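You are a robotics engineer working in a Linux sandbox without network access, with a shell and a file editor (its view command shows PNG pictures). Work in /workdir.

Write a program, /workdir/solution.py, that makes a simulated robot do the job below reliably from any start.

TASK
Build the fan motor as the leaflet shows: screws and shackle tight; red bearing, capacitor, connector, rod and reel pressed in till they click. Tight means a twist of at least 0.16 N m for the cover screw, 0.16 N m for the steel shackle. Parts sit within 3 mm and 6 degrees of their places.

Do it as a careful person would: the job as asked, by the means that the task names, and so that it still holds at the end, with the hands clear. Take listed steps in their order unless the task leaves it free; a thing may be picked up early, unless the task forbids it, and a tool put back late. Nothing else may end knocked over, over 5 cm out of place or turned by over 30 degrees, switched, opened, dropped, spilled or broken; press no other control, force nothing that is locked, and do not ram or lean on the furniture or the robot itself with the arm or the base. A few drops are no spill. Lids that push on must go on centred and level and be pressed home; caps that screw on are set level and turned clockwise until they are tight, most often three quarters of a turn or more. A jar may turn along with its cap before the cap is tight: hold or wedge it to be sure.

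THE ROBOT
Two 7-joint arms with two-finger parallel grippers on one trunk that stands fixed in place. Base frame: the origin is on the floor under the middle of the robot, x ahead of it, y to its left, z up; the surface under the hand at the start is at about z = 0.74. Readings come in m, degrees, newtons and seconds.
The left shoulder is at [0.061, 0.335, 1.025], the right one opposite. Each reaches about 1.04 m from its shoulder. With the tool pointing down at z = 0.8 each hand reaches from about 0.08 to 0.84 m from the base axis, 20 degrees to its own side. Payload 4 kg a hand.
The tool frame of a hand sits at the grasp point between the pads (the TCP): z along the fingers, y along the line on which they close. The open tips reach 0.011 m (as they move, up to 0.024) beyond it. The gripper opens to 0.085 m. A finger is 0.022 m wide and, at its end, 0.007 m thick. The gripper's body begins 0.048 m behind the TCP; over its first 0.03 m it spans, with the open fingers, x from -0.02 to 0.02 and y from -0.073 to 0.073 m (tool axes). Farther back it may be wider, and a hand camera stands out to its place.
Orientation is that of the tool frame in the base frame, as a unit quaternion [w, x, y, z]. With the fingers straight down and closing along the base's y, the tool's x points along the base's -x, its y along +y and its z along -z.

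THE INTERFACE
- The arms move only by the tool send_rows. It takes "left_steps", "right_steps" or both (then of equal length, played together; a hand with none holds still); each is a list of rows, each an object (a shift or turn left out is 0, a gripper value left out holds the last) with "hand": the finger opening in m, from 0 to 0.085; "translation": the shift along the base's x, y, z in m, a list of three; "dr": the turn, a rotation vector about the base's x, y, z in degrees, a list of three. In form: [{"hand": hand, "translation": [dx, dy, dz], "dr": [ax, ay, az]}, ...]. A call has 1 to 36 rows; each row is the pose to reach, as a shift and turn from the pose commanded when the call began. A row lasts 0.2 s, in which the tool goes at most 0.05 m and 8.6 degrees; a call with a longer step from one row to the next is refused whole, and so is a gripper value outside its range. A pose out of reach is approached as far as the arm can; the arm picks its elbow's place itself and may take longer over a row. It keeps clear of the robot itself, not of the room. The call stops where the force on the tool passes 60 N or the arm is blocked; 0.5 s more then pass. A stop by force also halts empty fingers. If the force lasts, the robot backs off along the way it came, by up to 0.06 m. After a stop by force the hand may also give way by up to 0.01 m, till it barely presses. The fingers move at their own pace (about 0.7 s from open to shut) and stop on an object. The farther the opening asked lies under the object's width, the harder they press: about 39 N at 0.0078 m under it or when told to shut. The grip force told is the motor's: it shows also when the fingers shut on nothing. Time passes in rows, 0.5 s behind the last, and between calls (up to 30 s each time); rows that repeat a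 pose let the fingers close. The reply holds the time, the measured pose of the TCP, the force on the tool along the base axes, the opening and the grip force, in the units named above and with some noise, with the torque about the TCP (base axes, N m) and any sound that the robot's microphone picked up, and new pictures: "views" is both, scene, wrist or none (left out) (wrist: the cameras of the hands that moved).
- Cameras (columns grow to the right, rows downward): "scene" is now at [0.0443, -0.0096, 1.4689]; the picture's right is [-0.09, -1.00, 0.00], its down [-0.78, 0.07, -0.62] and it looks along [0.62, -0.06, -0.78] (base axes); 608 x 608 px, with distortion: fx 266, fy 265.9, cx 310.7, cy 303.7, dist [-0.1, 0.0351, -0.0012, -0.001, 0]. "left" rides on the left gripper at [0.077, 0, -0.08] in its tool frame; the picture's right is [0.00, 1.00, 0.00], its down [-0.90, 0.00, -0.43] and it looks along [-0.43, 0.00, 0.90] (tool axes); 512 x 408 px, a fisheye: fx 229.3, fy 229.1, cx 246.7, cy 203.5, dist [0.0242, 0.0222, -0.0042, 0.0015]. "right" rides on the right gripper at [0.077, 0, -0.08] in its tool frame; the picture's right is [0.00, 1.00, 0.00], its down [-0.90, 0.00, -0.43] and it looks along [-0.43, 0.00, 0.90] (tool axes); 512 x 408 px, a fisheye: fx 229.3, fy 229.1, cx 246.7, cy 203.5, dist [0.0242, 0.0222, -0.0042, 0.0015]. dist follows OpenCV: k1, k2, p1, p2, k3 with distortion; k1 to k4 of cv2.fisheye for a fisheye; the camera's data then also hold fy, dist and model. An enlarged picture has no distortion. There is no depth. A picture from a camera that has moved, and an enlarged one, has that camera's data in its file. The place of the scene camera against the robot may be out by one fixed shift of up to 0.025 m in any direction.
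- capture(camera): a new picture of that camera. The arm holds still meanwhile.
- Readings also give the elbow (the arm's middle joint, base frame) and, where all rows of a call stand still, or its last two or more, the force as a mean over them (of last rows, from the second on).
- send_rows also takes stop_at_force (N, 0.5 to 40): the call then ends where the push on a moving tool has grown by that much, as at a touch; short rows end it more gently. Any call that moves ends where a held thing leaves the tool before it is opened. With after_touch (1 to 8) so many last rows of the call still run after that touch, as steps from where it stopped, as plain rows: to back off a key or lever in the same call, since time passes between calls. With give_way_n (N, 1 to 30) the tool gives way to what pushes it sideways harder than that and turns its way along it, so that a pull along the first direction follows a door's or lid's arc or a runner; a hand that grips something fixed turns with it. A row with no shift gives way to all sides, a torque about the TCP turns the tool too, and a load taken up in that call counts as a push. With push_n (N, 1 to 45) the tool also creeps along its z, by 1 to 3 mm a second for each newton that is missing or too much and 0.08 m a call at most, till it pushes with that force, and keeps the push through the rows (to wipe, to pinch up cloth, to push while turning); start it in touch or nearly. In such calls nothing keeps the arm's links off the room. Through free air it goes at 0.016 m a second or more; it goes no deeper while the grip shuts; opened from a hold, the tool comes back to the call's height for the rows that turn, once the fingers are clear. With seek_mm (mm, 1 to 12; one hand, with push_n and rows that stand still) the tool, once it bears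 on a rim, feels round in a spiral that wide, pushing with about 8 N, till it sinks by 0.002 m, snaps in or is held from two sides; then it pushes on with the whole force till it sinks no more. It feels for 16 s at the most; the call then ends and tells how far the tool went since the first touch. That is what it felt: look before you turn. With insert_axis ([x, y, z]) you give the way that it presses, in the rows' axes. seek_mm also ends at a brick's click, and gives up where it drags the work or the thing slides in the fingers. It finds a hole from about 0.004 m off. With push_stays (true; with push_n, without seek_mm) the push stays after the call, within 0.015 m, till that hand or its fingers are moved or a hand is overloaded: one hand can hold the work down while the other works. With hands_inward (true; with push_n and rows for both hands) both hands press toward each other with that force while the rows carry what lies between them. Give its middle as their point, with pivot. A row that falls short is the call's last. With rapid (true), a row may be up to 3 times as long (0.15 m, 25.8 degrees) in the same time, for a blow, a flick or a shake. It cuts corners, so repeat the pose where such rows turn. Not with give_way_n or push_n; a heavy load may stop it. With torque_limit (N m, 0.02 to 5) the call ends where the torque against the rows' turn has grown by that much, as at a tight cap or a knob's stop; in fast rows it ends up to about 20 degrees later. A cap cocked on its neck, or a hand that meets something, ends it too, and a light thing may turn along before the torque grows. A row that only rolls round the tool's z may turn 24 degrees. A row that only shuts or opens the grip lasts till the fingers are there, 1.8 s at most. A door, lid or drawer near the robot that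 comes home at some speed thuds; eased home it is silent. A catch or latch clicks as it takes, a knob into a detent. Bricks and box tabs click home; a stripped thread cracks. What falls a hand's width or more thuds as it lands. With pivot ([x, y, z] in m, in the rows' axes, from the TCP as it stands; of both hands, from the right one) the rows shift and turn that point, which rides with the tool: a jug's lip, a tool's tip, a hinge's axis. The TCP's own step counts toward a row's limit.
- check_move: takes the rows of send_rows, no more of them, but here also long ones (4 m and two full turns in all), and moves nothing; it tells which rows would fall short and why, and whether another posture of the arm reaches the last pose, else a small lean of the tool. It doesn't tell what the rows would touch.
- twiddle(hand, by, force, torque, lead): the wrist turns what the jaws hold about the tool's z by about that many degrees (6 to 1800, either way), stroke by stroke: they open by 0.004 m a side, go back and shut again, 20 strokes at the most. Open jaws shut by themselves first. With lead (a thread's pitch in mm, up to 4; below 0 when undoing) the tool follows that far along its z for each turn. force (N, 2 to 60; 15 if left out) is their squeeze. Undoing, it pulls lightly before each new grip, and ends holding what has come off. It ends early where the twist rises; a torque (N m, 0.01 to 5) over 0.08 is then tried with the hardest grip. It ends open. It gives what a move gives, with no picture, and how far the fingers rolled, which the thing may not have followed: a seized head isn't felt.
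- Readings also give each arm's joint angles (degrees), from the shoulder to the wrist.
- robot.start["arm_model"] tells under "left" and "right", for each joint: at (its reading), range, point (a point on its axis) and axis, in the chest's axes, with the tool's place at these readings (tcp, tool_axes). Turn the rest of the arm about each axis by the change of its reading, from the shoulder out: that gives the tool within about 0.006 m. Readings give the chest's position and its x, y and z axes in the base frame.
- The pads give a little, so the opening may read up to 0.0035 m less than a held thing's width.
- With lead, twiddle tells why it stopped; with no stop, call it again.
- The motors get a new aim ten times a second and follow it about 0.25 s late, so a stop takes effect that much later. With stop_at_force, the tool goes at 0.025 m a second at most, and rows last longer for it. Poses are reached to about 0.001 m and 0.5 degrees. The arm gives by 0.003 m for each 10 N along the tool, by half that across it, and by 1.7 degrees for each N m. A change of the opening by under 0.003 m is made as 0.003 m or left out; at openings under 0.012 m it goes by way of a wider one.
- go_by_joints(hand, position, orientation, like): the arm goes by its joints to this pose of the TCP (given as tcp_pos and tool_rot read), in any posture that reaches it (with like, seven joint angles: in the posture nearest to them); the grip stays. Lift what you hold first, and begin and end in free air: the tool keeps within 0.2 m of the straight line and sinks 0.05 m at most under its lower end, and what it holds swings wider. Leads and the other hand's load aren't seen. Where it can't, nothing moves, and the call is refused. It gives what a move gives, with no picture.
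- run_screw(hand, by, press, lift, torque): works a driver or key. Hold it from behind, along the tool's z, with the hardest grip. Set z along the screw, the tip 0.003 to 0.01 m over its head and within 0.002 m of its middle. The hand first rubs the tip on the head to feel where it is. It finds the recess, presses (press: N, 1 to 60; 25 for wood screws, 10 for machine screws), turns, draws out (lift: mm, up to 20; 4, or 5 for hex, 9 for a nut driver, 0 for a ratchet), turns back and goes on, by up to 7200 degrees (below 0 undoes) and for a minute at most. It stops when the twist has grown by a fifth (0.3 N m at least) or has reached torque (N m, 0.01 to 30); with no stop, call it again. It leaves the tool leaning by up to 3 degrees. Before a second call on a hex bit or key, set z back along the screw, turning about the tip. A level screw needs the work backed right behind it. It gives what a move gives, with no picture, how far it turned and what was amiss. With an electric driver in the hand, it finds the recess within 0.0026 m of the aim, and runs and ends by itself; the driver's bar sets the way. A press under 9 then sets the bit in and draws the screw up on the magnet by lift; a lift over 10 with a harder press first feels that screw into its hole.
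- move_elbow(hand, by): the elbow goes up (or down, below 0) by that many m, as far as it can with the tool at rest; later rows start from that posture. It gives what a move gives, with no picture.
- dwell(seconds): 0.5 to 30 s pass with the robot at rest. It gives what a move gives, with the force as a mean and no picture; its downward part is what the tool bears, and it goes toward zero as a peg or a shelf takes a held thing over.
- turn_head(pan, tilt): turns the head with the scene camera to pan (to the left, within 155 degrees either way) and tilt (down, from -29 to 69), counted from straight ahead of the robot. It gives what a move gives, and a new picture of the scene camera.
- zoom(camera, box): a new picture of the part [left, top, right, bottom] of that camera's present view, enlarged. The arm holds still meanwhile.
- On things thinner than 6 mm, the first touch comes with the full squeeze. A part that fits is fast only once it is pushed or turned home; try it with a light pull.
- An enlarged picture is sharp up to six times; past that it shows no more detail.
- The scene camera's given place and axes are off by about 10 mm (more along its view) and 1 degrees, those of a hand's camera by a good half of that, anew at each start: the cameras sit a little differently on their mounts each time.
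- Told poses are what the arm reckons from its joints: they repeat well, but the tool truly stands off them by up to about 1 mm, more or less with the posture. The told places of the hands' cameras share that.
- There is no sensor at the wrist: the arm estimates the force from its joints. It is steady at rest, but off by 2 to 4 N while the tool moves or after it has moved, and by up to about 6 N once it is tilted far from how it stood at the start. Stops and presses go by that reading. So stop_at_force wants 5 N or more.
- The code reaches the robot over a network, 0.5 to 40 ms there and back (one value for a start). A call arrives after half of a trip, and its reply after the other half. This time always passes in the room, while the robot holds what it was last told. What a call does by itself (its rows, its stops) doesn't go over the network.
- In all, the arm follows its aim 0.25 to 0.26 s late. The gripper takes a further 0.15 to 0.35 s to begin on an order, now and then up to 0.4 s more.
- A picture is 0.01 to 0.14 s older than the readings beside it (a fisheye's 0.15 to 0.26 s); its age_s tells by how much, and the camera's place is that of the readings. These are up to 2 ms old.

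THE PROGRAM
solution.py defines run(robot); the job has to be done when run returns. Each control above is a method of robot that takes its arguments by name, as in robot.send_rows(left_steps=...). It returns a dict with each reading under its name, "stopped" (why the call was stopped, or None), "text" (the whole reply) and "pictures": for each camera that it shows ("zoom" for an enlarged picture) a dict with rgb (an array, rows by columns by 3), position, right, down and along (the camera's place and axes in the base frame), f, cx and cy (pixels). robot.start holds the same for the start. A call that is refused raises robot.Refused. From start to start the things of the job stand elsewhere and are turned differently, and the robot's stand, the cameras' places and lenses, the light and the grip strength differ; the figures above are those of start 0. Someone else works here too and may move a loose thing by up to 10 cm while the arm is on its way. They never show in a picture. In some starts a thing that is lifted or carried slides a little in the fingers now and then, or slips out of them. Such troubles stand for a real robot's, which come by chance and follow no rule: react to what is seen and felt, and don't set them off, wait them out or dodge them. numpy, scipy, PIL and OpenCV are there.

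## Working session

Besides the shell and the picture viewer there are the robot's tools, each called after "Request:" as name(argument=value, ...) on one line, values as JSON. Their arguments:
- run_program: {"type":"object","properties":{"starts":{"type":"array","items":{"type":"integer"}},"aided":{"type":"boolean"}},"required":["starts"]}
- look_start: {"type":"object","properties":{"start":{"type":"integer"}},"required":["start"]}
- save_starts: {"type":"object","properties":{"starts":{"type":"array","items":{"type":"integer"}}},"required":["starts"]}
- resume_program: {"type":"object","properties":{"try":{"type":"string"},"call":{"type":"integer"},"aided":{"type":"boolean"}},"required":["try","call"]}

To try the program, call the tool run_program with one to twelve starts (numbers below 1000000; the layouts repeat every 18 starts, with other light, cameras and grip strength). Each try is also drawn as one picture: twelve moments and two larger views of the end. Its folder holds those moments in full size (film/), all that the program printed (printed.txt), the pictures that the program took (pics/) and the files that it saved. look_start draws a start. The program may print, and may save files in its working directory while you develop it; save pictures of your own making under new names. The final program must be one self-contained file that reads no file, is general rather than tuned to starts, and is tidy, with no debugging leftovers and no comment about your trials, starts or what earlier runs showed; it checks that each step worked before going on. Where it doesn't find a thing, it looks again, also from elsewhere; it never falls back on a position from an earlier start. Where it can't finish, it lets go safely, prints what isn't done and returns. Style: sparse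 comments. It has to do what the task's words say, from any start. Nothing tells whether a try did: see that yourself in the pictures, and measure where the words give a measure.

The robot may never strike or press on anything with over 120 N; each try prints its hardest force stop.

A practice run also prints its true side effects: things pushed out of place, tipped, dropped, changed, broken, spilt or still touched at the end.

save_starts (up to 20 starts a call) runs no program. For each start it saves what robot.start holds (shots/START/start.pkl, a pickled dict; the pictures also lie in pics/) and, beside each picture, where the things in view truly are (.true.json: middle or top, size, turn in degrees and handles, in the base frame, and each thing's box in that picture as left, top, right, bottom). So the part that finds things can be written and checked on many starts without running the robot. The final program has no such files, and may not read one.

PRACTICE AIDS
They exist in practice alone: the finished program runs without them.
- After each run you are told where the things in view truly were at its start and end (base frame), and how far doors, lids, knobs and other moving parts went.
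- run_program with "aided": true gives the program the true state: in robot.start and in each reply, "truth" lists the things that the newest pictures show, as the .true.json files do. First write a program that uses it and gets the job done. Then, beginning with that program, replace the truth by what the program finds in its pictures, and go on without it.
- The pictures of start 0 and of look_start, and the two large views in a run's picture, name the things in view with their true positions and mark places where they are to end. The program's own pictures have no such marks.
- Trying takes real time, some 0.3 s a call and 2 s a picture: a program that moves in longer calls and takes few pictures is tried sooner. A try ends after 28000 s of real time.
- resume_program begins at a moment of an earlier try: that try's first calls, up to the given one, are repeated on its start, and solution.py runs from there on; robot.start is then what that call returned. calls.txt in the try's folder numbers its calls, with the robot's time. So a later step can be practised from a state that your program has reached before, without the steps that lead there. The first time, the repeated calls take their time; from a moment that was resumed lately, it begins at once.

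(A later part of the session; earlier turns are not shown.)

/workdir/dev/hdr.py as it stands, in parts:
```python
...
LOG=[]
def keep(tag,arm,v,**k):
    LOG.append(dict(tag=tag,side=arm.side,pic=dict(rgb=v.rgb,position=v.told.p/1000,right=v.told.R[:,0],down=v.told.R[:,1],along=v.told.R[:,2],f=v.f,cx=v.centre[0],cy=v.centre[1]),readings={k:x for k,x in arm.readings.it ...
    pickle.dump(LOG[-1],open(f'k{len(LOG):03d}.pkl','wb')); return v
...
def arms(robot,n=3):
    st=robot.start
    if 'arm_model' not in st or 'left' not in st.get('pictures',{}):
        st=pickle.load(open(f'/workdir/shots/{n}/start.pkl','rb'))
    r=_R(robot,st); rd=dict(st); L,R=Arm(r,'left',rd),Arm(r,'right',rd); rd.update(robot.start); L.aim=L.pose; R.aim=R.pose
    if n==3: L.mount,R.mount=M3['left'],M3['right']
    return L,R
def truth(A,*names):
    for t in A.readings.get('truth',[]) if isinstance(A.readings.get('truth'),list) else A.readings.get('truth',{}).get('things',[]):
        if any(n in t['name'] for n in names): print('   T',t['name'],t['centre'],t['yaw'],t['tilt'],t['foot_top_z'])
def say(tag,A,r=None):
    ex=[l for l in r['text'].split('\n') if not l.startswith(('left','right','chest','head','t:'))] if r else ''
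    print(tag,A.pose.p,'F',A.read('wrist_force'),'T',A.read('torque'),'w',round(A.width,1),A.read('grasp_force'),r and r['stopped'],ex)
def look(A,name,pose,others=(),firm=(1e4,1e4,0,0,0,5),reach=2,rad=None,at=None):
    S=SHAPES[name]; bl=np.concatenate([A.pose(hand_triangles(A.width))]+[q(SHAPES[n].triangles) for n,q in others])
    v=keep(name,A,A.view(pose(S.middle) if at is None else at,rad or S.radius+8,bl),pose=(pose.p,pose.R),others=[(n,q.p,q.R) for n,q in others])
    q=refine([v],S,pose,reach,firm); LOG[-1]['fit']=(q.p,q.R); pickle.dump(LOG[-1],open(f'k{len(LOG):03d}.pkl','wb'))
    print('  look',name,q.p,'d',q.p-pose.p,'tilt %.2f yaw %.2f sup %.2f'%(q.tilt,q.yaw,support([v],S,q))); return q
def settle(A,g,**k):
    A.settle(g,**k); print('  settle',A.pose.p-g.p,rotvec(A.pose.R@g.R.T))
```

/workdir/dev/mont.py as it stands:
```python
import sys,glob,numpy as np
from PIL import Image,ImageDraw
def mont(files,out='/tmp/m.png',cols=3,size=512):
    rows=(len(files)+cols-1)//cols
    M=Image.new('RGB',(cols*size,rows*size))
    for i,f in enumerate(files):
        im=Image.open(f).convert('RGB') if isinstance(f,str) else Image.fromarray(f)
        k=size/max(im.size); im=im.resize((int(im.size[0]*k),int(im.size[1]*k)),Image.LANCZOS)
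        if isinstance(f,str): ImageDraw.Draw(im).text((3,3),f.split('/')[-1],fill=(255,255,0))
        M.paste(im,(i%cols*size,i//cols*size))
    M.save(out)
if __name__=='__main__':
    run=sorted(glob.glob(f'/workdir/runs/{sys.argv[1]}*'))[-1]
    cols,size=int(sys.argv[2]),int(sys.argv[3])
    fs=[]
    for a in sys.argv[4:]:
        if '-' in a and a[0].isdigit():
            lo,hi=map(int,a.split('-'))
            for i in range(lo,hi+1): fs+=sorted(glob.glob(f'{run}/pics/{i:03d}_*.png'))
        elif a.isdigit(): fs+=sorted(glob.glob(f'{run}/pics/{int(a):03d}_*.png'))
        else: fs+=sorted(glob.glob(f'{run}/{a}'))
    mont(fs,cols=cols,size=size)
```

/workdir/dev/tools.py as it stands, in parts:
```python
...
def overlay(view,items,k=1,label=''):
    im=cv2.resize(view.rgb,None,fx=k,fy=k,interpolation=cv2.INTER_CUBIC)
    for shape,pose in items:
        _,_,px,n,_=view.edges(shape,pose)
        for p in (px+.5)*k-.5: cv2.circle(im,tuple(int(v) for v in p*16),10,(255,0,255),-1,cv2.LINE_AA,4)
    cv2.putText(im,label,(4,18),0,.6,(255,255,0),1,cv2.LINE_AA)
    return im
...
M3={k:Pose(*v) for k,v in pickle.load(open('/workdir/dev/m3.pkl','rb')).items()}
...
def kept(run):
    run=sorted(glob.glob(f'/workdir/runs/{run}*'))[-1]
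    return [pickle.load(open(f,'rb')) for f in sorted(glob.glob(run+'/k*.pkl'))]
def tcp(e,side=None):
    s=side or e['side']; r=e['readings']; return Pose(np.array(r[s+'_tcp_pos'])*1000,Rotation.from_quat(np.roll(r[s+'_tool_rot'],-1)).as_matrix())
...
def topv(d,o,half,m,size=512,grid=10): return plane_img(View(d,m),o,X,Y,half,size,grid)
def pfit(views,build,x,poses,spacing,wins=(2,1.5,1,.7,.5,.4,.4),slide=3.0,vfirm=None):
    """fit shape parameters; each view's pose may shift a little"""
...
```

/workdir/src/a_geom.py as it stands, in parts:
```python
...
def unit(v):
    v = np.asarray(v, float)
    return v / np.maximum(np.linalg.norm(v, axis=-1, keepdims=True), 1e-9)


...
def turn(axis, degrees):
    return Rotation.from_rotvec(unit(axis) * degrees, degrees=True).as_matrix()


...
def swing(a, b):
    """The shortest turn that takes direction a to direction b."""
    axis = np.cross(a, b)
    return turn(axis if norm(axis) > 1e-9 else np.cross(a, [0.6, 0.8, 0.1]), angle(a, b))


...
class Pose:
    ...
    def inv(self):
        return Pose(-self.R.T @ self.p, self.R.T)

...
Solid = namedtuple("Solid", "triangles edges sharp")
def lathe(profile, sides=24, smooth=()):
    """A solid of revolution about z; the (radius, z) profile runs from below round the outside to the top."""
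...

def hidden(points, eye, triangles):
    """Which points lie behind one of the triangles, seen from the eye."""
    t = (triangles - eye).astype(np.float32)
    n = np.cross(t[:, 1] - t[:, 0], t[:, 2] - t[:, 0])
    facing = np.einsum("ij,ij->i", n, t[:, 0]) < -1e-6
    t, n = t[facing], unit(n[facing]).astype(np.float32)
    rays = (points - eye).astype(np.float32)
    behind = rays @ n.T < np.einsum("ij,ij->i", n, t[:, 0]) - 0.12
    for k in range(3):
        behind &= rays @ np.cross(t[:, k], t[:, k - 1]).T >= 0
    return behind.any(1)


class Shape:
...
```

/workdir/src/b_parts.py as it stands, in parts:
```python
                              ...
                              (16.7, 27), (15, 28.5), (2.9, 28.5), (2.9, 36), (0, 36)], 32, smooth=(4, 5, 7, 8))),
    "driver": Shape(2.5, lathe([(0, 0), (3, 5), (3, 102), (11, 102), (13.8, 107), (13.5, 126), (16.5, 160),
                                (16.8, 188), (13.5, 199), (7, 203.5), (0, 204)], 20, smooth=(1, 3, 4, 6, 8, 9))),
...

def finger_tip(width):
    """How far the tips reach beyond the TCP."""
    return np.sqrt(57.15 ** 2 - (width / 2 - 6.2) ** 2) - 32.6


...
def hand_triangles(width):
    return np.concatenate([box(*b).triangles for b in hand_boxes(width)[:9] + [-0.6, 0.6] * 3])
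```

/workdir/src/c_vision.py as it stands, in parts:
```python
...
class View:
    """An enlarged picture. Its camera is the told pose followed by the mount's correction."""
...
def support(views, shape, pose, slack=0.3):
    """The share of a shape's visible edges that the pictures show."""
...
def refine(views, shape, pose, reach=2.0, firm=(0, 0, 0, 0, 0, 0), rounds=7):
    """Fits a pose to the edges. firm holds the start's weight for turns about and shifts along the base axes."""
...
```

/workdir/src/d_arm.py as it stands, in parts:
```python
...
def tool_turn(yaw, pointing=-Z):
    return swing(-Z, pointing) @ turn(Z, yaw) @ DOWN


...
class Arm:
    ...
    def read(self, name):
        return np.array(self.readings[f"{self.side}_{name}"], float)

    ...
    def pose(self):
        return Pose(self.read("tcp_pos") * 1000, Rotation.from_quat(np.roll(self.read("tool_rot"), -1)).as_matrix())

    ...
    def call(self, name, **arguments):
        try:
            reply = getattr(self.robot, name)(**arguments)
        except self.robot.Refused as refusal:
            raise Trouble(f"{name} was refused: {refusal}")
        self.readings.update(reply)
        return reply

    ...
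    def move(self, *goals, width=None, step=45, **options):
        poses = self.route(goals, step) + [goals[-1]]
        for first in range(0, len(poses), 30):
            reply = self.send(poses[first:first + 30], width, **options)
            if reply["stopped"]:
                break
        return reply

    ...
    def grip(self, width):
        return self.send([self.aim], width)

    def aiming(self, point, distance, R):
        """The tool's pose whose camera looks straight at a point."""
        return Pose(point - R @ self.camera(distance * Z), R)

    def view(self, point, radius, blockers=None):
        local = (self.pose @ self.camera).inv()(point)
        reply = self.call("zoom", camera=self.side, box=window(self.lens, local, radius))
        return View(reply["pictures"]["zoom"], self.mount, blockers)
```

View /tmp/m.png

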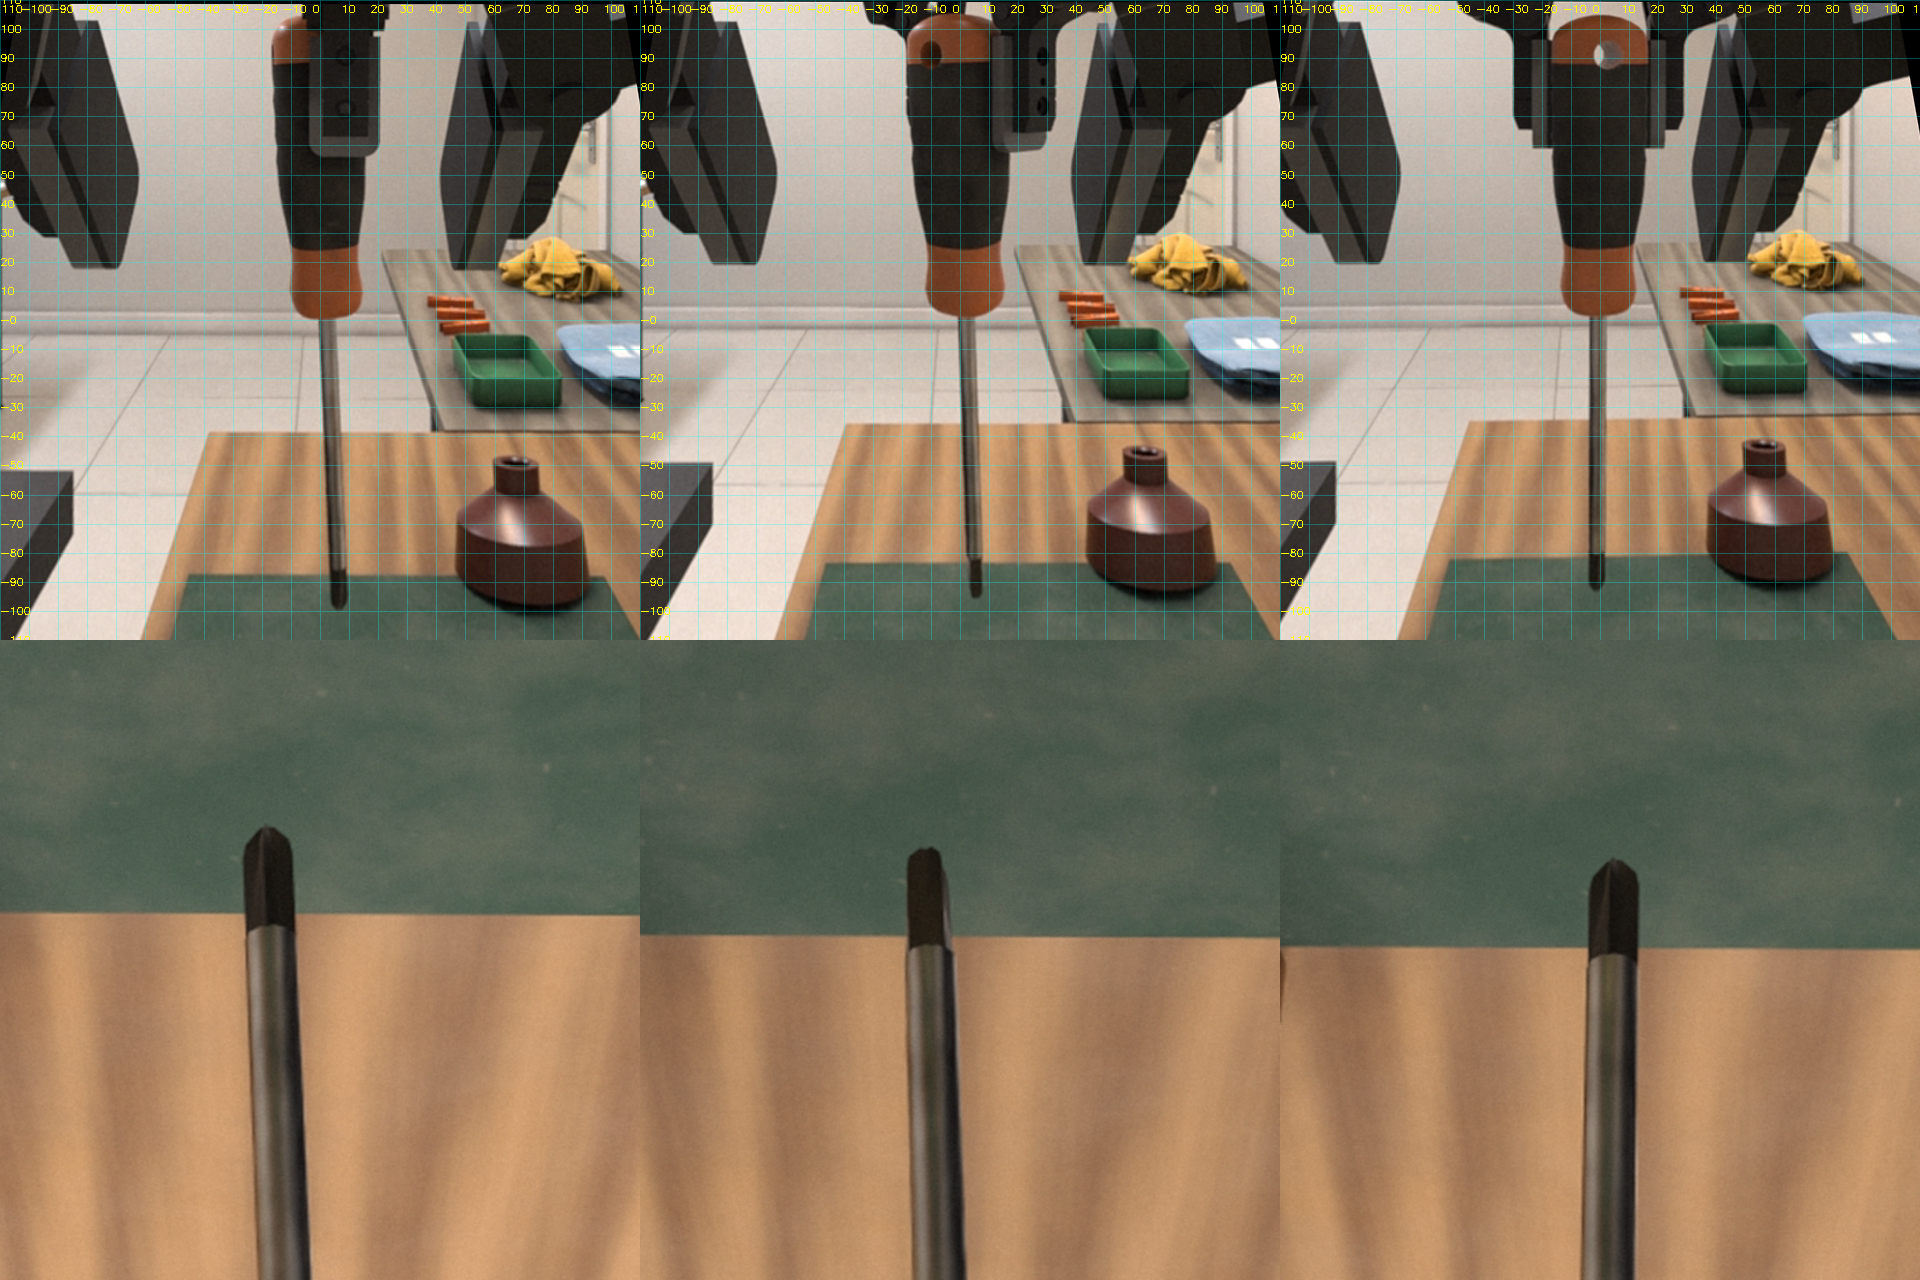

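```bash
cd /workdir; python3 - <<'E'
s=open('src/a_geom.py').read()
s=s.replace('''def hidden(points''','''def squeezed(solid, factors):
    edges = np.concatenate([solid.edges[:, :2] * factors, unit(solid.edges[:, 2:] / factors)], 1)
    return Solid(solid.triangles * factors, edges, solid.sharp)


def hidden(points''')
open('src/a_geom.py','w').write(s)
E
cat > /tmp/a.py <<'E'
exec(open('/workdir/dev/tools.py').read())
K=kept('013'); K2=kept('012'); V=[]
for e in K+[K2[5]]:
    v=View(e['pic'],M3[e['side']]); T=tcp(e,'left').inv(); v.camera=T@v.camera
    v.blockers=np.concatenate([hand_triangles(34),(T@tcp(e,'right'))(hand_triangles(55))]); V.append(v)
def build(rs,zt,z0,r1,r2,z2,r3,r4,r5,z5,r6,r7,k):
    return [lathe([(0,0),(0.8,0),(rs-.1,4),(rs,zt),(rs,z0)],16,smooth=(1,2)),
      squeezed(lathe([(0,z0),(r1-4,z0),(r1-1,z0+2.5),(r1,z0+8),(r2,z2),(r3,145),(r4,166),(r5,z5),(r6,197),(r7,202),(0,204)],24,smooth=(1,2,3,5,6,8,9)),np.array([k,1,1]))]
x=[2.8,12,102,12.7,12.3,125,14.8,16.6,16.6,188,15.3,10,.92]
S=Shape(2,*build(*x)); q=Pose((-2,0,182),swing(Z,unit([-9,0,-182])))
q=Pose(q.p,np.c_[unit(np.cross(Y,q.R[:,2])),Y,q.R[:,2]])
for i in range(3):
    q=refine(V,S,q,4 if i==0 else 1.5,rounds=9); print(q.p,q.R[:,2],q((0,0,180)),support(V,S,q))
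    S,_=pfit(V,build,x,[q]*len(V),2,slide=1e3)
mont([overlay(v,[(S,q)]) for v in V],cols=4,size=480)
V=[]
for e in [K2[0],kept('011')[-1]]:
    v=View(e['pic'],M3[e['side']]); v.blockers=tcp(e)(hand_triangles(50)); V.append(v)
q=refine(V[:1],S,Pose((337,-467,767.5),np.c_[-Z,X*-1,Y]*[1,1,1]),2,(0,1e3,0,0,0,1e3)); print(q.p,q.R[:,2],q((0,0,170)),support(V,S,q))
E
python3 /tmp/a.py
```

```text
[ -1.5   -0.21 181.9 ] [-0.04 -0.01 -1.  ] [-9.47 -1.47  2.08] 0.4694621369404813
rs=2.93[229] zt=12.42[0] z0=102.78[22] r1=14.05[20] r2=12.79[27] z2=126.16[28] r3=16.17[27] r4=16.75[15] r5=17.49[7] z5=187.99[20] r6=16.57[3] r7=9.15[1] k=0.91[16032] shift [-0.  0. -0.]
[ -1.56   0.04 181.94] [-0.04 -0.01 -1.  ] [-9.37 -1.77  2.12] 0.5563449040039232
rs=2.94[240] zt=12.61[0] z0=102.68[23] r1=13.88[23] r2=12.78[30] z2=126.13[28] r3=16.24[39] r4=16.89[15] r5=17.01[15] z5=188.02[17] r6=16.67[4] r7=8.59[2] k=0.91[22569] shift [ 0. -0.  0.]
[ -1.56   0.04 181.95] [-0.04 -0.01 -1.  ] [-9.35 -1.78  2.13] 0.5574236443059897
rs=2.94[239] zt=12.60[0] z0=102.68[22] r1=13.86[23] r2=12.79[30] z2=126.14[27] r3=16.24[38] r4=16.92[14] r5=17.08[6] z5=188.03[17] r6=16.65[5] r7=8.64[1] k=0.91[21935] shift [-0.  0.  0.]
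[ 337.54 -468.2   764.56] [-0.    1.    0.03] [ 337.34 -298.27  769.46] 0.28484096108485696
```

View /tmp/m.png

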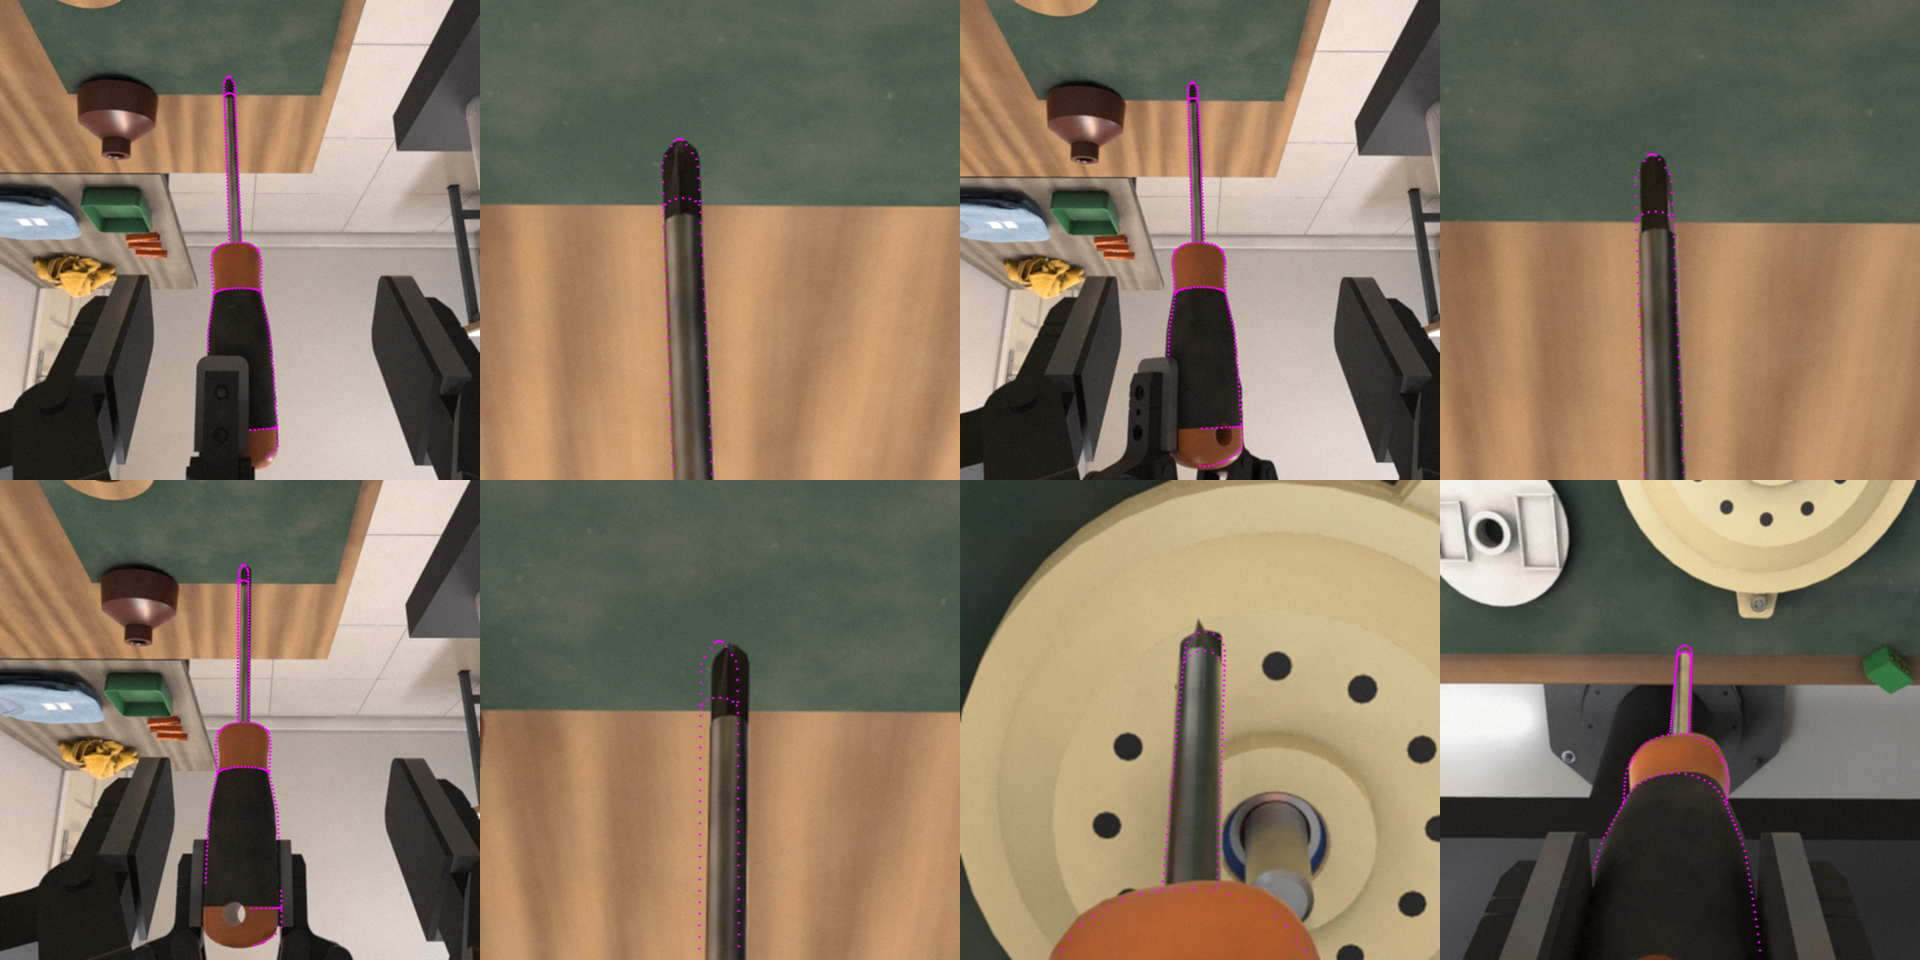

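```bash
cd /workdir; python3 - <<'E'
s=open('src/b_parts.py').read()
a=s.index('    "driver": Shape'); b=s.index('}\n\n\ndef finger_tip')
s=s[:a]+'''    "driver": Shape(2, lathe([(0, 0), (0.8, 0), (2.85, 4), (2.95, 15), (2.95, 102.7)], 16, smooth=(1, 2)),
                    squeezed(lathe([(0, 102.7), (9.9, 102.7), (12.9, 105.2), (13.9, 110.7), (12.8, 126.1), (16.2, 145),
                                    (16.9, 166), (17, 188), (16.3, 197), (9.5, 202.5), (0, 204)],
                                   smooth=(1, 2, 3, 5, 6, 8, 9)), (0.91, 1, 1))),
'''+s[b:]
open('src/b_parts.py','w').write(s)
E
cat > solution.py <<'E'
exec(open('/workdir/dev/hdr.py').read())
def run(robot):
    L,R=arms(robot)
    rel=np.array([-1.5,-.3,182]); head=np.array([349.5,-89,794])
    L.move(L.aim+Z*8); settle(L,Pose(head+Z*5-L.aim.R@rel,L.aim.R)); print(L.read('joint angles'),L.readings.get("left joints allow a turn about the tool's z of"))
    keep('tip',L,L.view(head+Z*5,25)); truth(L,'driver','screw')
    for i in range(3):
        t=time.time(); r=L.call('run_screw',hand='left',by=3600,press=10,lift=4,torque=0.25); say('run',L,r); print(time.time()-t,r['t'],L.pose.R[:,2],L.pose(rel))
        keep('tip',L,L.view(head+Z*5,25)); truth(L,'driver','screw','cover')
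        if 'twist' in str(r['stopped']) or 'tight' in str(r['stopped']) or 'recess' in str(r['stopped']): break
E
```

```text
(no output)
```

Request:
resume_program(try="012_start3", call=225, aided=true)

```text
start 3: the program ran to its end; ended at 446 s after 11 calls; force stops 0; side effects: cf driver is still touched; picture: runs/014_start3/film.png
truly, at the start (base frame, m): rotor ring middle [0.404, 0.21, 0.759], turned -90.0 degrees; copper stator middle [0.554, 0.09, 0.802], turned -90.0 degrees; brass spacer middle [0.414, -0.231, 0.756], turned -7.0 degrees; blue bearing middle [0.584, -0.09, 0.757], turned -90.0 degrees; top motor cover middle [0.522, -0.365, 0.769], turned -90.0 degrees; white bracket middle [0.384, 0.06, 0.763], turned -90.0 degrees; brown canopy middle [0.567, 0.315, 0.789], turned 169.0 degrees; red bearing middle [0.584, -0.025, 0.757], turned -90.0 degrees; yellow capacitor middle [0.487, -0.233, 0.76], turned 24.0 degrees; green connector middle [0.299, -0.178, 0.754], turned -180.0 degrees; short down rod middle [0.584, -0.215, 0.821], turned -90.0 degrees; steel shackle middle [0.394, -0.445, 0.777], turned -90.0 degrees; rubber reel middle [0.394, -0.39, 0.769], turned -90.0 degrees; cross screwdriver middle [0.337, -0.365, 0.767], turned -90.0 degrees; lower motor cover middle [0.427, -0.09, 0.766], turned -90.0 degrees; fan job board middle [0.469, -0.09, 0.754], turned -90.0 degrees
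truly, at the end (base frame, m): copper stator middle [0.435, -0.089, 0.805], turned -92.0 degrees; blue bearing middle [0.435, -0.09, 0.805], turned -91.0 degrees; top motor cover middle [0.427, -0.09, 0.798], turned -91.0 degrees; white bracket middle [0.384, 0.06, 0.763], turned -90.0 degrees; brown canopy middle [0.567, 0.315, 0.789], turned 169.0 degrees; cover screw middle [0.614, -0.13, 0.755], turned 41.0 degrees; cover screw middle [0.35, -0.089, 0.786], turned 94.0 degrees; cover screw middle [0.519, -0.491, 0.743], turned -170.0 degrees; yellow capacitor middle [0.487, -0.233, 0.76], turned -177.0 degrees; green connector middle [0.298, -0.178, 0.753], turned 180.0 degrees; short down rod middle [0.584, -0.215, 0.821], turned -90.0 degrees; steel shackle middle [0.394, -0.445, 0.777], turned -90.0 degrees; rubber reel middle [0.394, -0.39, 0.769], turned -90.0 degrees; cross screwdriver middle [0.349, -0.085, 0.886], turned 41.0 degrees; lower motor cover middle [0.427, -0.089, 0.766], turned -91.0 degrees; fan job board middle [0.469, -0.09, 0.754], turned -90.0 degrees
  settle [-0.09 -0.04  0.21] [ 0.   -0.46 -0.  ]
[ 43.2  32.  -20.2  77.2  11.2  72.8 -64.1] [270.0, -160.0]
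   T cover screw [0.614, -0.13, 0.755] 41.0 78 [0.748, 0.763]
   T cover screw [0.35, -0.089, 0.786] -89.0 0 [0.778, 0.794]
   T cover screw [0.519, -0.491, 0.743] -170.0 78 [0.736, 0.751]
   T cross screwdriver [0.343, -0.09, 0.901] -163.0 89 [0.799, 1.003]
run [342.9 -83.6 971.7] F [-0.6  0.8 -2.3] T [-0.08 -0.13 -0.17] w 33.2 35.6 None ['turned: 603.0']
156.69177150726318 386.4 [ 0.02  0.02 -1.  ] [346.25 -80.62 789.75]
   T top motor cover [0.427, -0.09, 0.798] -91.0 0 [0.781, 0.816]
   T cover screw [0.614, -0.13, 0.755] 41.0 78 [0.748, 0.763]
   T cover screw [0.35, -0.089, 0.786] 146.0 0 [0.778, 0.794]
   T cover screw [0.519, -0.491, 0.743] -170.0 78 [0.736, 0.751]
   T cross screwdriver [0.348, -0.091, 0.891] 14.0 90 [0.789, 0.994]
   T lower motor cover [0.427, -0.089, 0.766] -90.0 0 [0.752, 0.781]
run [348.7 -80.2 972.2] F [-1.1 -0.6 -2.8] T [ 0.11 -0.23 -0.11] w 32.8 35.8 it turns freely and follows no thread ['turned: 443.0', 'stopped: it turns freely and follows no thread']
71.8177387714386 421.9 [-0.    0.03 -1.  ] [348.65 -75.9  790.24]
   T top motor cover [0.427, -0.09, 0.798] -91.0 0 [0.781, 0.816]
   T cover screw [0.614, -0.13, 0.755] 41.0 78 [0.748, 0.763]
   T cover screw [0.35, -0.089, 0.786] 117.0 0 [0.778, 0.794]
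   T cover screw [0.519, -0.491, 0.743] -170.0 78 [0.736, 0.751]
   T cross screwdriver [0.354, -0.087, 0.892] -21.0 89 [0.789, 0.994]
   T lower motor cover [0.427, -0.089, 0.766] -90.0 0 [0.752, 0.781]
run [344.4 -79.1 967.3] F [-1.   0.1 -1.4] T [ 0.08 -0.12 -0.22] w 32.8 35.6 the bit has slid off the head ['turned: 241.0', 'stopped: the bit has slid off the head']
35.55748176574707 446.1 [-0.    0.04 -1.  ] [344.71 -73.22 785.39]
   T top motor cover [0.427, -0.09, 0.798] -91.0 0 [0.781, 0.816]
   T cover screw [0.614, -0.13, 0.755] 41.0 78 [0.748, 0.763]
   T cover screw [0.35, -0.089, 0.786] 94.0 0 [0.778, 0.794]
   T cover screw [0.519, -0.491, 0.743] -170.0 78 [0.736, 0.751]
   T cross screwdriver [0.349, -0.085, 0.887] 41.0 90 [0.784, 0.989]
   T lower motor cover [0.427, -0.089, 0.766] -91.0 0 [0.752, 0.781]
```

```bash
cd /workdir; cat > /tmp/a.py <<'E'
exec(open('/workdir/dev/tools.py').read())
K=kept('014'); o=[e['pic']['rgb'] for e in K]
K=kept('007')
o+=[topv(K[2]['pic'],(349,-89.5,781),18,M3['right'],480,5)]
for e in K:
    if e['tag']=='base': o.append(e['pic']['rgb'])
mont(o[:8],cols=4,size=480)
E
python3 /tmp/a.py; cat runs/014*/calls.txt | tail -12; ls runs/00[2-6]*/pics | head -150 | tr '\n' ' '
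```

```text
225 312.3 s send_rows
226 313.3 s send_rows
227 315.4 s send_rows
228 317.6 s send_rows
229 319.7 s send_rows
230 319.8 s zoom
231 386.4 s run_screw
232 386.4 s zoom
233 421.9 s run_screw
234 422.0 s zoom
235 446.1 s run_screw
236 446.1 s zoom
runs/002_start0/pics: 000_left.json 000_left.png 000_right.json 000_right.png 000_scene.json 000_scene.png 001_zoom.json 001_zoom.png 002_zoom.json 002_zoom.png 003_zoom.json 003_zoom.png 004_zoom.json 004_zoom.png 005_zoom.json 005_zoom.png 006_zoom.json 006_zoom.png 007_zoom.json 007_zoom.png  runs/003_start3/pics: 000_left.json 000_left.png 000_right.json 000_right.png 000_scene.json 000_scene.png 001_right.json 001_right.png 002_zoom.json 002_zoom.png 003_zoom.json 003_zoom.png 004_zoom.json 004_zoom.png 007_right.json 007_right.png  runs/004_start3/pics: 000_left.json 000_left.png 000_right.json 000_right.png 000_scene.json 000_scene.png 003_zoom.json 003_zoom.png 005_zoom.json 005_zoom.png 006_zoom.json 006_zoom.png 007_zoom.json 007_zoom.png 009_zoom.json 009_zoom.png 010_zoom.json 010_zoom.png 011_zoom.json 011_zoom.png 012_zoom.json 012_zoom.png 014_zoom.json 014_zoom.png 015_zoom.json 015_zoom.png 016_zoom.json 016_zoom.png 017_zoom.json 017_zoom.png 020_zoom.json 020_zoom.png 021_zoom.json 021_zoom.png 022_zoom.json 022_zoom.png 023_zoom.json 023_zoom.png 024_zoom.json 024_zoom.png 025_zoom.json 025_zoom.png 026_zoom.json 026_zoom.png 028_zoom.json 028_zoom.png 029_zoom.json 029_zoom.png 030_zoom.json 030_zoom.png 031_zoom.json 031_zoom.png 032_zoom.json 032_zoom.png 033_zoom.json 033_zoom.png 034_zoom.json 034_zoom.png 036_zoom.json 036_zoom.png 037_zoom.json 037_zoom.png 038_zoom.json 038_zoom.png 041_zoom.json 041_zoom.png 042_zoom.json 042_zoom.png 043_zoom.json 043_zoom.png 045_right.json 045_right.png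 046_zoom.json 046_zoom.png 047_zoom.json 047_zoom.png 048_zoom.json 048_zoom.png 049_zoom.json 049_zoom.png 050_zoom.json 050_zoom.png 051_zoom.json 051_zoom.png  runs/005_start3/pics: 000_left.json 000_left.png 000_right.json 000_right.png 000_scene.json 000_scene.png 004_zoom.json 004_zoom.png 005_zoom.json 005_zoom.png 006_zoom.json 006_zoom.png 007_zoom.json 007_zoom.png 008_zoom.json 008_zoom.png 009_zoom.json 009_zoom.png 010_zoom.json 010_zoom.png 012_zoom.json 012_zoom.png 013_zoom.json 
```

View /tmp/m.png

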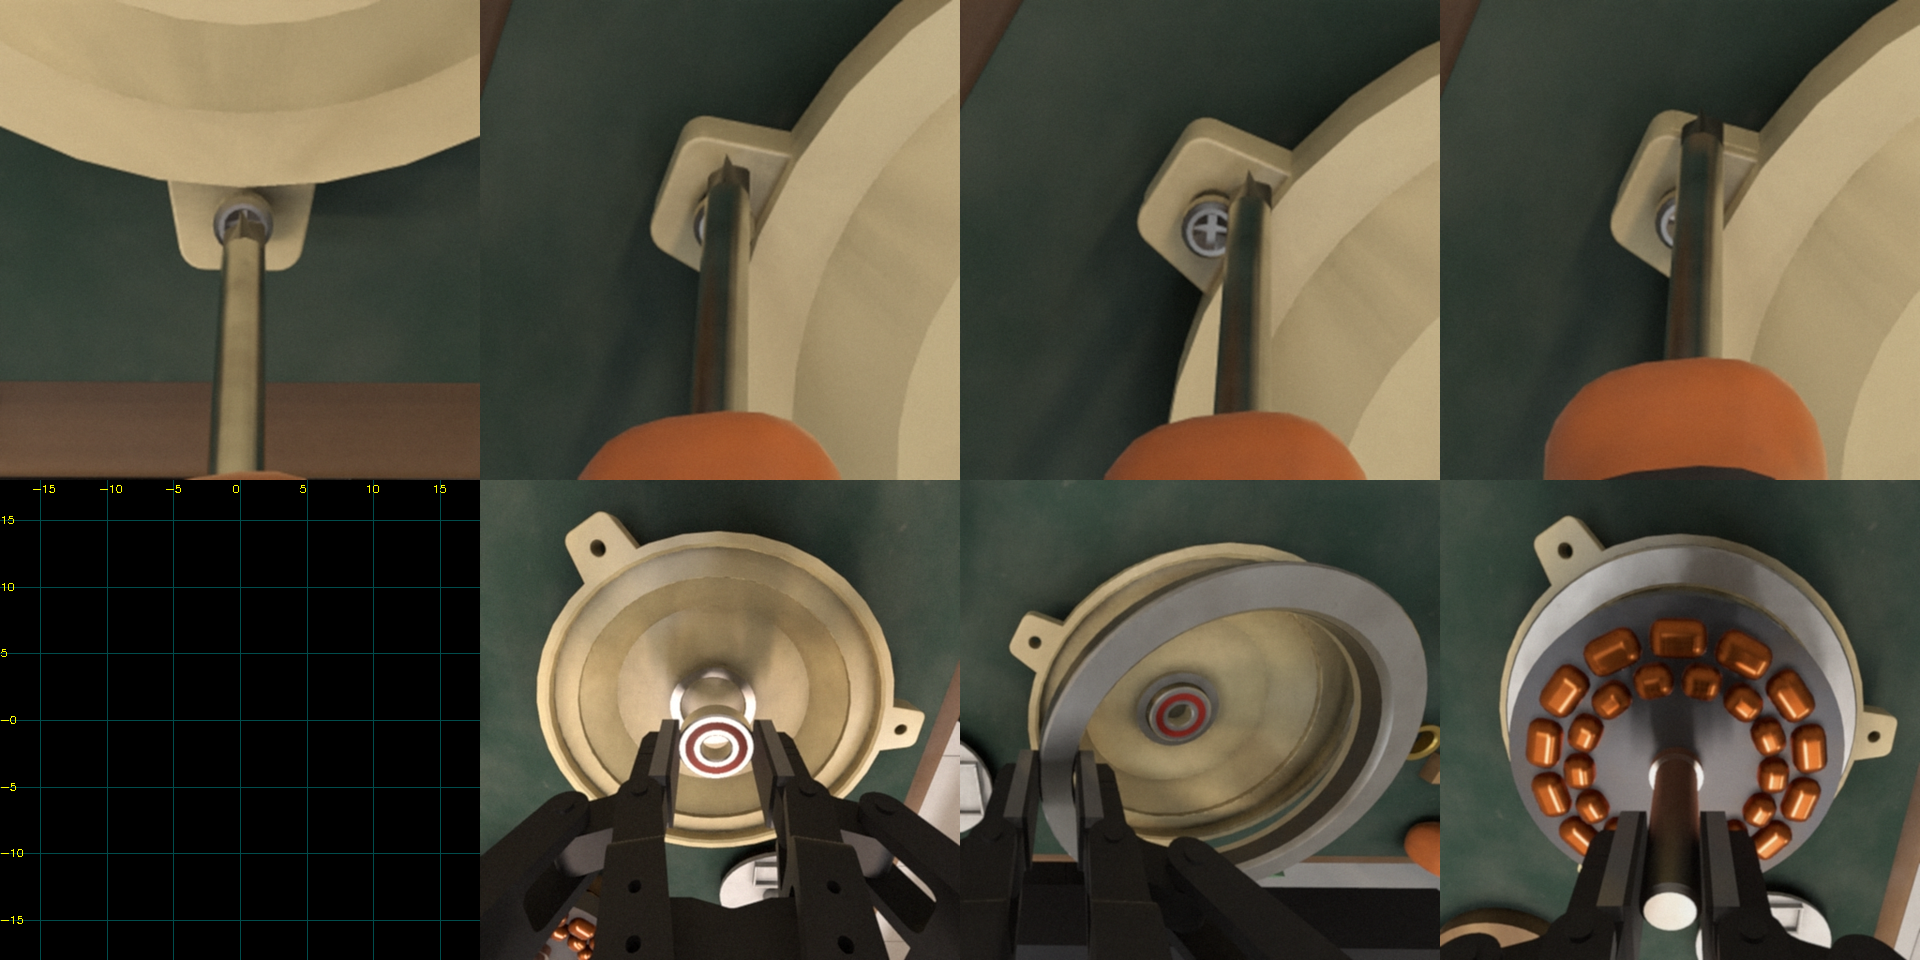

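```bash
cd /workdir; cat > solution.py <<'E'
exec(open('/workdir/dev/hdr.py').read())
def run(robot):
    L,R=arms(robot); A=R; Rm=tool_turn(90)
    d=Pose((337,-467,765),turn(X,1.5)@np.c_[-Z,-X,Y]*1)
    d=look(R,'driver',d,reach=3,firm=(1,1e3,0,0,0,1e3))
    g=d((0,0,124)); G=Pose(np.r_[g[:2],756+finger_tip(28)],Rm)
    R.move(G+Z*30); R.move(G,step=10,stop_at_force=10); say('grip',R,R.grip(15)); rel=R.pose.inv()@d
    say('up',R,R.move(R.aim+Z*180,Pose((400,-30,1000),tool_turn(90,unit([0,1,-1])))))
    d=R.pose@rel; ax=d.R[:,2]; H=lambda d:Pose(d((0,0,180)),tool_turn(180,-d.R[:,2]))
    say('L',L,L.move(Pose((400,250,1120),tool_turn(180)),H(d)+ax*50,width=55)); print(L.read('joint angles'),L.read('elbow'))
    def both(d):
        bl=np.concatenate([a.pose(hand_triangles(a.width)) for a in (L,R)])
        v=keep('driver',L,L.view(d((0,0,140)),60,bl)); q=refine([v],SHAPES['driver'],d,5,(0,3,3,3,0,0),9); LOG[-1]['fit']=(q.p,q.R); pickle.dump(LOG[-1],open(f'k{len(LOG):03d}.pkl','wb'))
        print('d',q.p-d.p,q((0,0,180))-d((0,0,180)),support([v],SHAPES['driver'],q)); return q
    d=both(d); truth(L,'driver'); print(d((0,0,102)))
    L.move(H(d)+ax*15); settle(L,H(d)); d=both(d); settle(L,H(d))
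    say('L grip',L,L.grip(0)); say('R',R); say('R open',R,R.grip(55)); say('L',L)
    rel=L.pose.inv()@d; print(rel.p)
    Rm=tool_turn(90,turn(X,45)@-Z); g=R.aiming(np.array([420,0,1040.]),260,Rm)
    R.move(R.aim-R.aim.R[:,2]*90,g-Y*60)
    L.move(Pose((420,0,1130),tool_turn(180))); truth(L,'driver')
    d=look(L,'driver',L.pose@rel,reach=4,firm=(.1,.1,1e3,0,0,1),rad=70,at=L.pose((0,0,100))); rel=L.pose.inv()@d; print(rel.p,rel((0,0,180)))
    for yaw in (90,180,270,360):
        L.move(Pose((420,0,1130),tool_turn(yaw))); print(L.read('joint angles'))
        d=look(R,'driver',L.pose@rel,[],reach=4,firm=(1e3,0,1e3,0,1e3,0)); q=L.pose.inv()@d; print(q.p,q((0,0,180)))
    R.move(Pose((400,-400,1080),tool_turn(180))); L.move(Pose((420,0,1130),tool_turn(180)))
E
```

```text
(no output)
```

Request:
resume_program(try="011_start3", call=203, aided=true)

```text
start 3: the program ran to its end; ended at 336 s after 31 calls; force stops 0; side effects: cf driver is still touched; picture: runs/015_start3/film.png
truly, at the start (base frame, m): rotor ring middle [0.404, 0.21, 0.759], turned -90.0 degrees; copper stator middle [0.554, 0.09, 0.802], turned -90.0 degrees; brass spacer middle [0.414, -0.231, 0.756], turned -7.0 degrees; blue bearing middle [0.584, -0.09, 0.757], turned -90.0 degrees; top motor cover middle [0.522, -0.365, 0.769], turned -90.0 degrees; white bracket middle [0.384, 0.06, 0.763], turned -90.0 degrees; brown canopy middle [0.567, 0.315, 0.789], turned 169.0 degrees; red bearing middle [0.584, -0.025, 0.757], turned -90.0 degrees; yellow capacitor middle [0.487, -0.233, 0.76], turned 24.0 degrees; green connector middle [0.299, -0.178, 0.754], turned -180.0 degrees; short down rod middle [0.584, -0.215, 0.821], turned -90.0 degrees; steel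 shackle middle [0.394, -0.445, 0.777], turned -90.0 degrees; rubber reel middle [0.394, -0.39, 0.769], turned -90.0 degrees; cross screwdriver middle [0.337, -0.365, 0.767], turned -90.0 degrees; lower motor cover middle [0.427, -0.09, 0.766], turned -90.0 degrees; fan job board middle [0.469, -0.09, 0.754], turned -90.0 degrees
truly, at the end (base frame, m): copper stator middle [0.435, -0.089, 0.805], turned -91.0 degrees; blue bearing middle [0.435, -0.09, 0.805], turned -90.0 degrees; top motor cover middle [0.427, -0.09, 0.798], turned -91.0 degrees; white bracket middle [0.384, 0.06, 0.763], turned -90.0 degrees; brown canopy middle [0.567, 0.315, 0.789], turned 169.0 degrees; cover screw middle [0.614, -0.13, 0.755], turned 41.0 degrees; cover screw middle [0.519, -0.491, 0.743], turned -170.0 degrees; yellow capacitor middle [0.487, -0.233, 0.76], turned -176.0 degrees; green connector middle [0.299, -0.178, 0.754], turned 180.0 degrees; short down rod middle [0.584, -0.215, 0.821], turned -90.0 degrees; steel shackle middle [0.394, -0.445, 0.777], turned -90.0 degrees; rubber reel middle [0.394, -0.39, 0.769], turned -90.0 degrees; cross screwdriver middle [0.42, -0.004, 1.049], turned -97.0 degrees; lower motor cover middle [0.427, -0.089, 0.766], turned -90.0 degrees; fan job board middle [0.469, -0.09, 0.754], turned -90.0 degrees
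  look driver [ 337.42 -468.2   764.96] d [ 0.42 -1.2  -0.04] tilt 88.48 yaw 90.02 sup 0.29
grip [ 337.4 -344.1  779.6] F [-0.4 -0.2  0.9] T [ 0.04 -0.03  0.13] w 28.4 35.9 None []
up [400.1 -29.7 999.2] F [ 1.3 -2.5 -2.2] T [0.3  0.33 0.08] w 28.4 35.5 None []
L [ 399.8   50.6 1068.7] F [0.1 1.6 0.7] T [-0.21  0.01 -0.21] w 55.2 0.0 None []
[ -1.4   9.9 -14.8 107.8 -46.1  60.8  10. ] [0.13 0.34 1.44]
d [ 0.03 10.99 -7.73] [ 0.25  2.24 -0.02] 0.22671448142261047
   T cross screwdriver [0.401, -0.036, 0.976] -91.0 46 [0.892, 1.06]
[400.31 -30.78 971.72]
  settle [0.14 0.85 0.51] [-0.21 -0.   -0.12]
d [ 0.14 -4.65  3.45] [ 0.44 -0.37 -0.2 ] 0.2469589464355306
  settle [ 0.   -0.09  0.51] [0.09 0.1  0.45]
L grip [ 400.7   18.4 1032.3] F [ 0.   0.2 -0.5] T [-0.08  0.   -0.07] w 29.7 35.6 None []
R [400.5 -29.9 999.8] F [ 0.7 -1.9 -1.7] T [ 0.2   0.2  -0.14] w 28.4 35.6 None 
R open [400.5 -29.9 999.9] F [ 0.7 -2.  -1. ] T [ 0.36  0.19 -0.08] w 54.8 0.0 None []
L [ 400.7   18.4 1032. ] F [-0.5  0.7 -0.5] T [-0.24 -0.02 -0.07] w 29.7 35.9 None 
[ -0.7    0.36 180.17]
   T cross screwdriver [0.419, -0.004, 1.052] -97.0 87 [0.949, 1.155]
  look driver [418.59   0.96 950.25] d [-0.57  1.78  0.02] tilt 0.48 yaw 89.25 sup 0.40
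[ -1.27  -1.42 180.15] [ 0.23 -0.07  0.16]
[ 29.9  26.5 -23.1  58.7  10.1  96.7  40.3]
  look driver [418.32   1.57 951.1 ] d [-2.69  0.    1.35] tilt 0.53 yaw -0.64 sup 0.64
[ -1.27   1.28 178.8 ] [ 0.23  1.08 -1.19]
[ 39.6  24.9  -4.9  59.3   2.   96.  -43.6]
  look driver [415.7    1.73 950.71] d [-2.48 -0.    1.26] tilt 1.38 yaw 89.01 sup 0.55
[ -3.75  -1.41 178.89] [ 0.02 -0.07 -1.06]
[  49.4   24.6   12.7   59.7   -5.3   96.1 -128.2]
  look driver [417.96  -1.07 951.25] d [-1.32 -0.    0.7 ] tilt 0.60 yaw 179.20 sup 0.65
[ -1.27  -2.74 179.44] [ 0.23 -1.11 -0.55]
[ 21.2  29.9 -42.5  58.   19.9  98.6 123.7]
  look driver [419.71  -0.87 949.19] d [-1.85 -0.   -1.36] tilt 0.32 yaw -90.98 sup 0.56
[  0.58  -1.44 181.51] [ 0.72 -0.07  1.51]
```

```bash
cd /workdir; tail -2 runs/015*/calls.txt; cat > solution.py <<'E'
exec(open('/workdir/dev/hdr.py').read())
def run(robot):
    L,R=arms(robot)
    rel=np.array([-1.4,-1.1,180.3]); head=np.array([349.5,-89,794]); Rm=tool_turn(180)
    L.move(Pose(head+Z*60-Rm@rel,Rm),Pose(head+Z*15-X*6-Rm@rel,Rm))
    s=look(L,'screw',Pose(head-Z*16),reach=2,firm=(1e4,1e4,1e4,0,0,1e4),rad=20); head=s.p+Z*16
    settle(L,Pose(head+Z*5-L.aim.R@rel,L.aim.R))
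    keep('tip',L,L.view(head+Z*5,25)); truth(L,'screw')
    for i in range(2):
        t=time.time(); r=L.call('run_screw',hand='left',by=3600,press=10,lift=4,torque=0.25); say('run',L,r); print(time.time()-t,r['t'],L.pose.R[:,2],L.pose(rel))
        keep('tip',L,L.view(head+Z*5,25)); truth(L,'screw')
        if r['stopped']: break
E
```

```text
233 329.9 s send_rows
234 335.6 s send_rows
```

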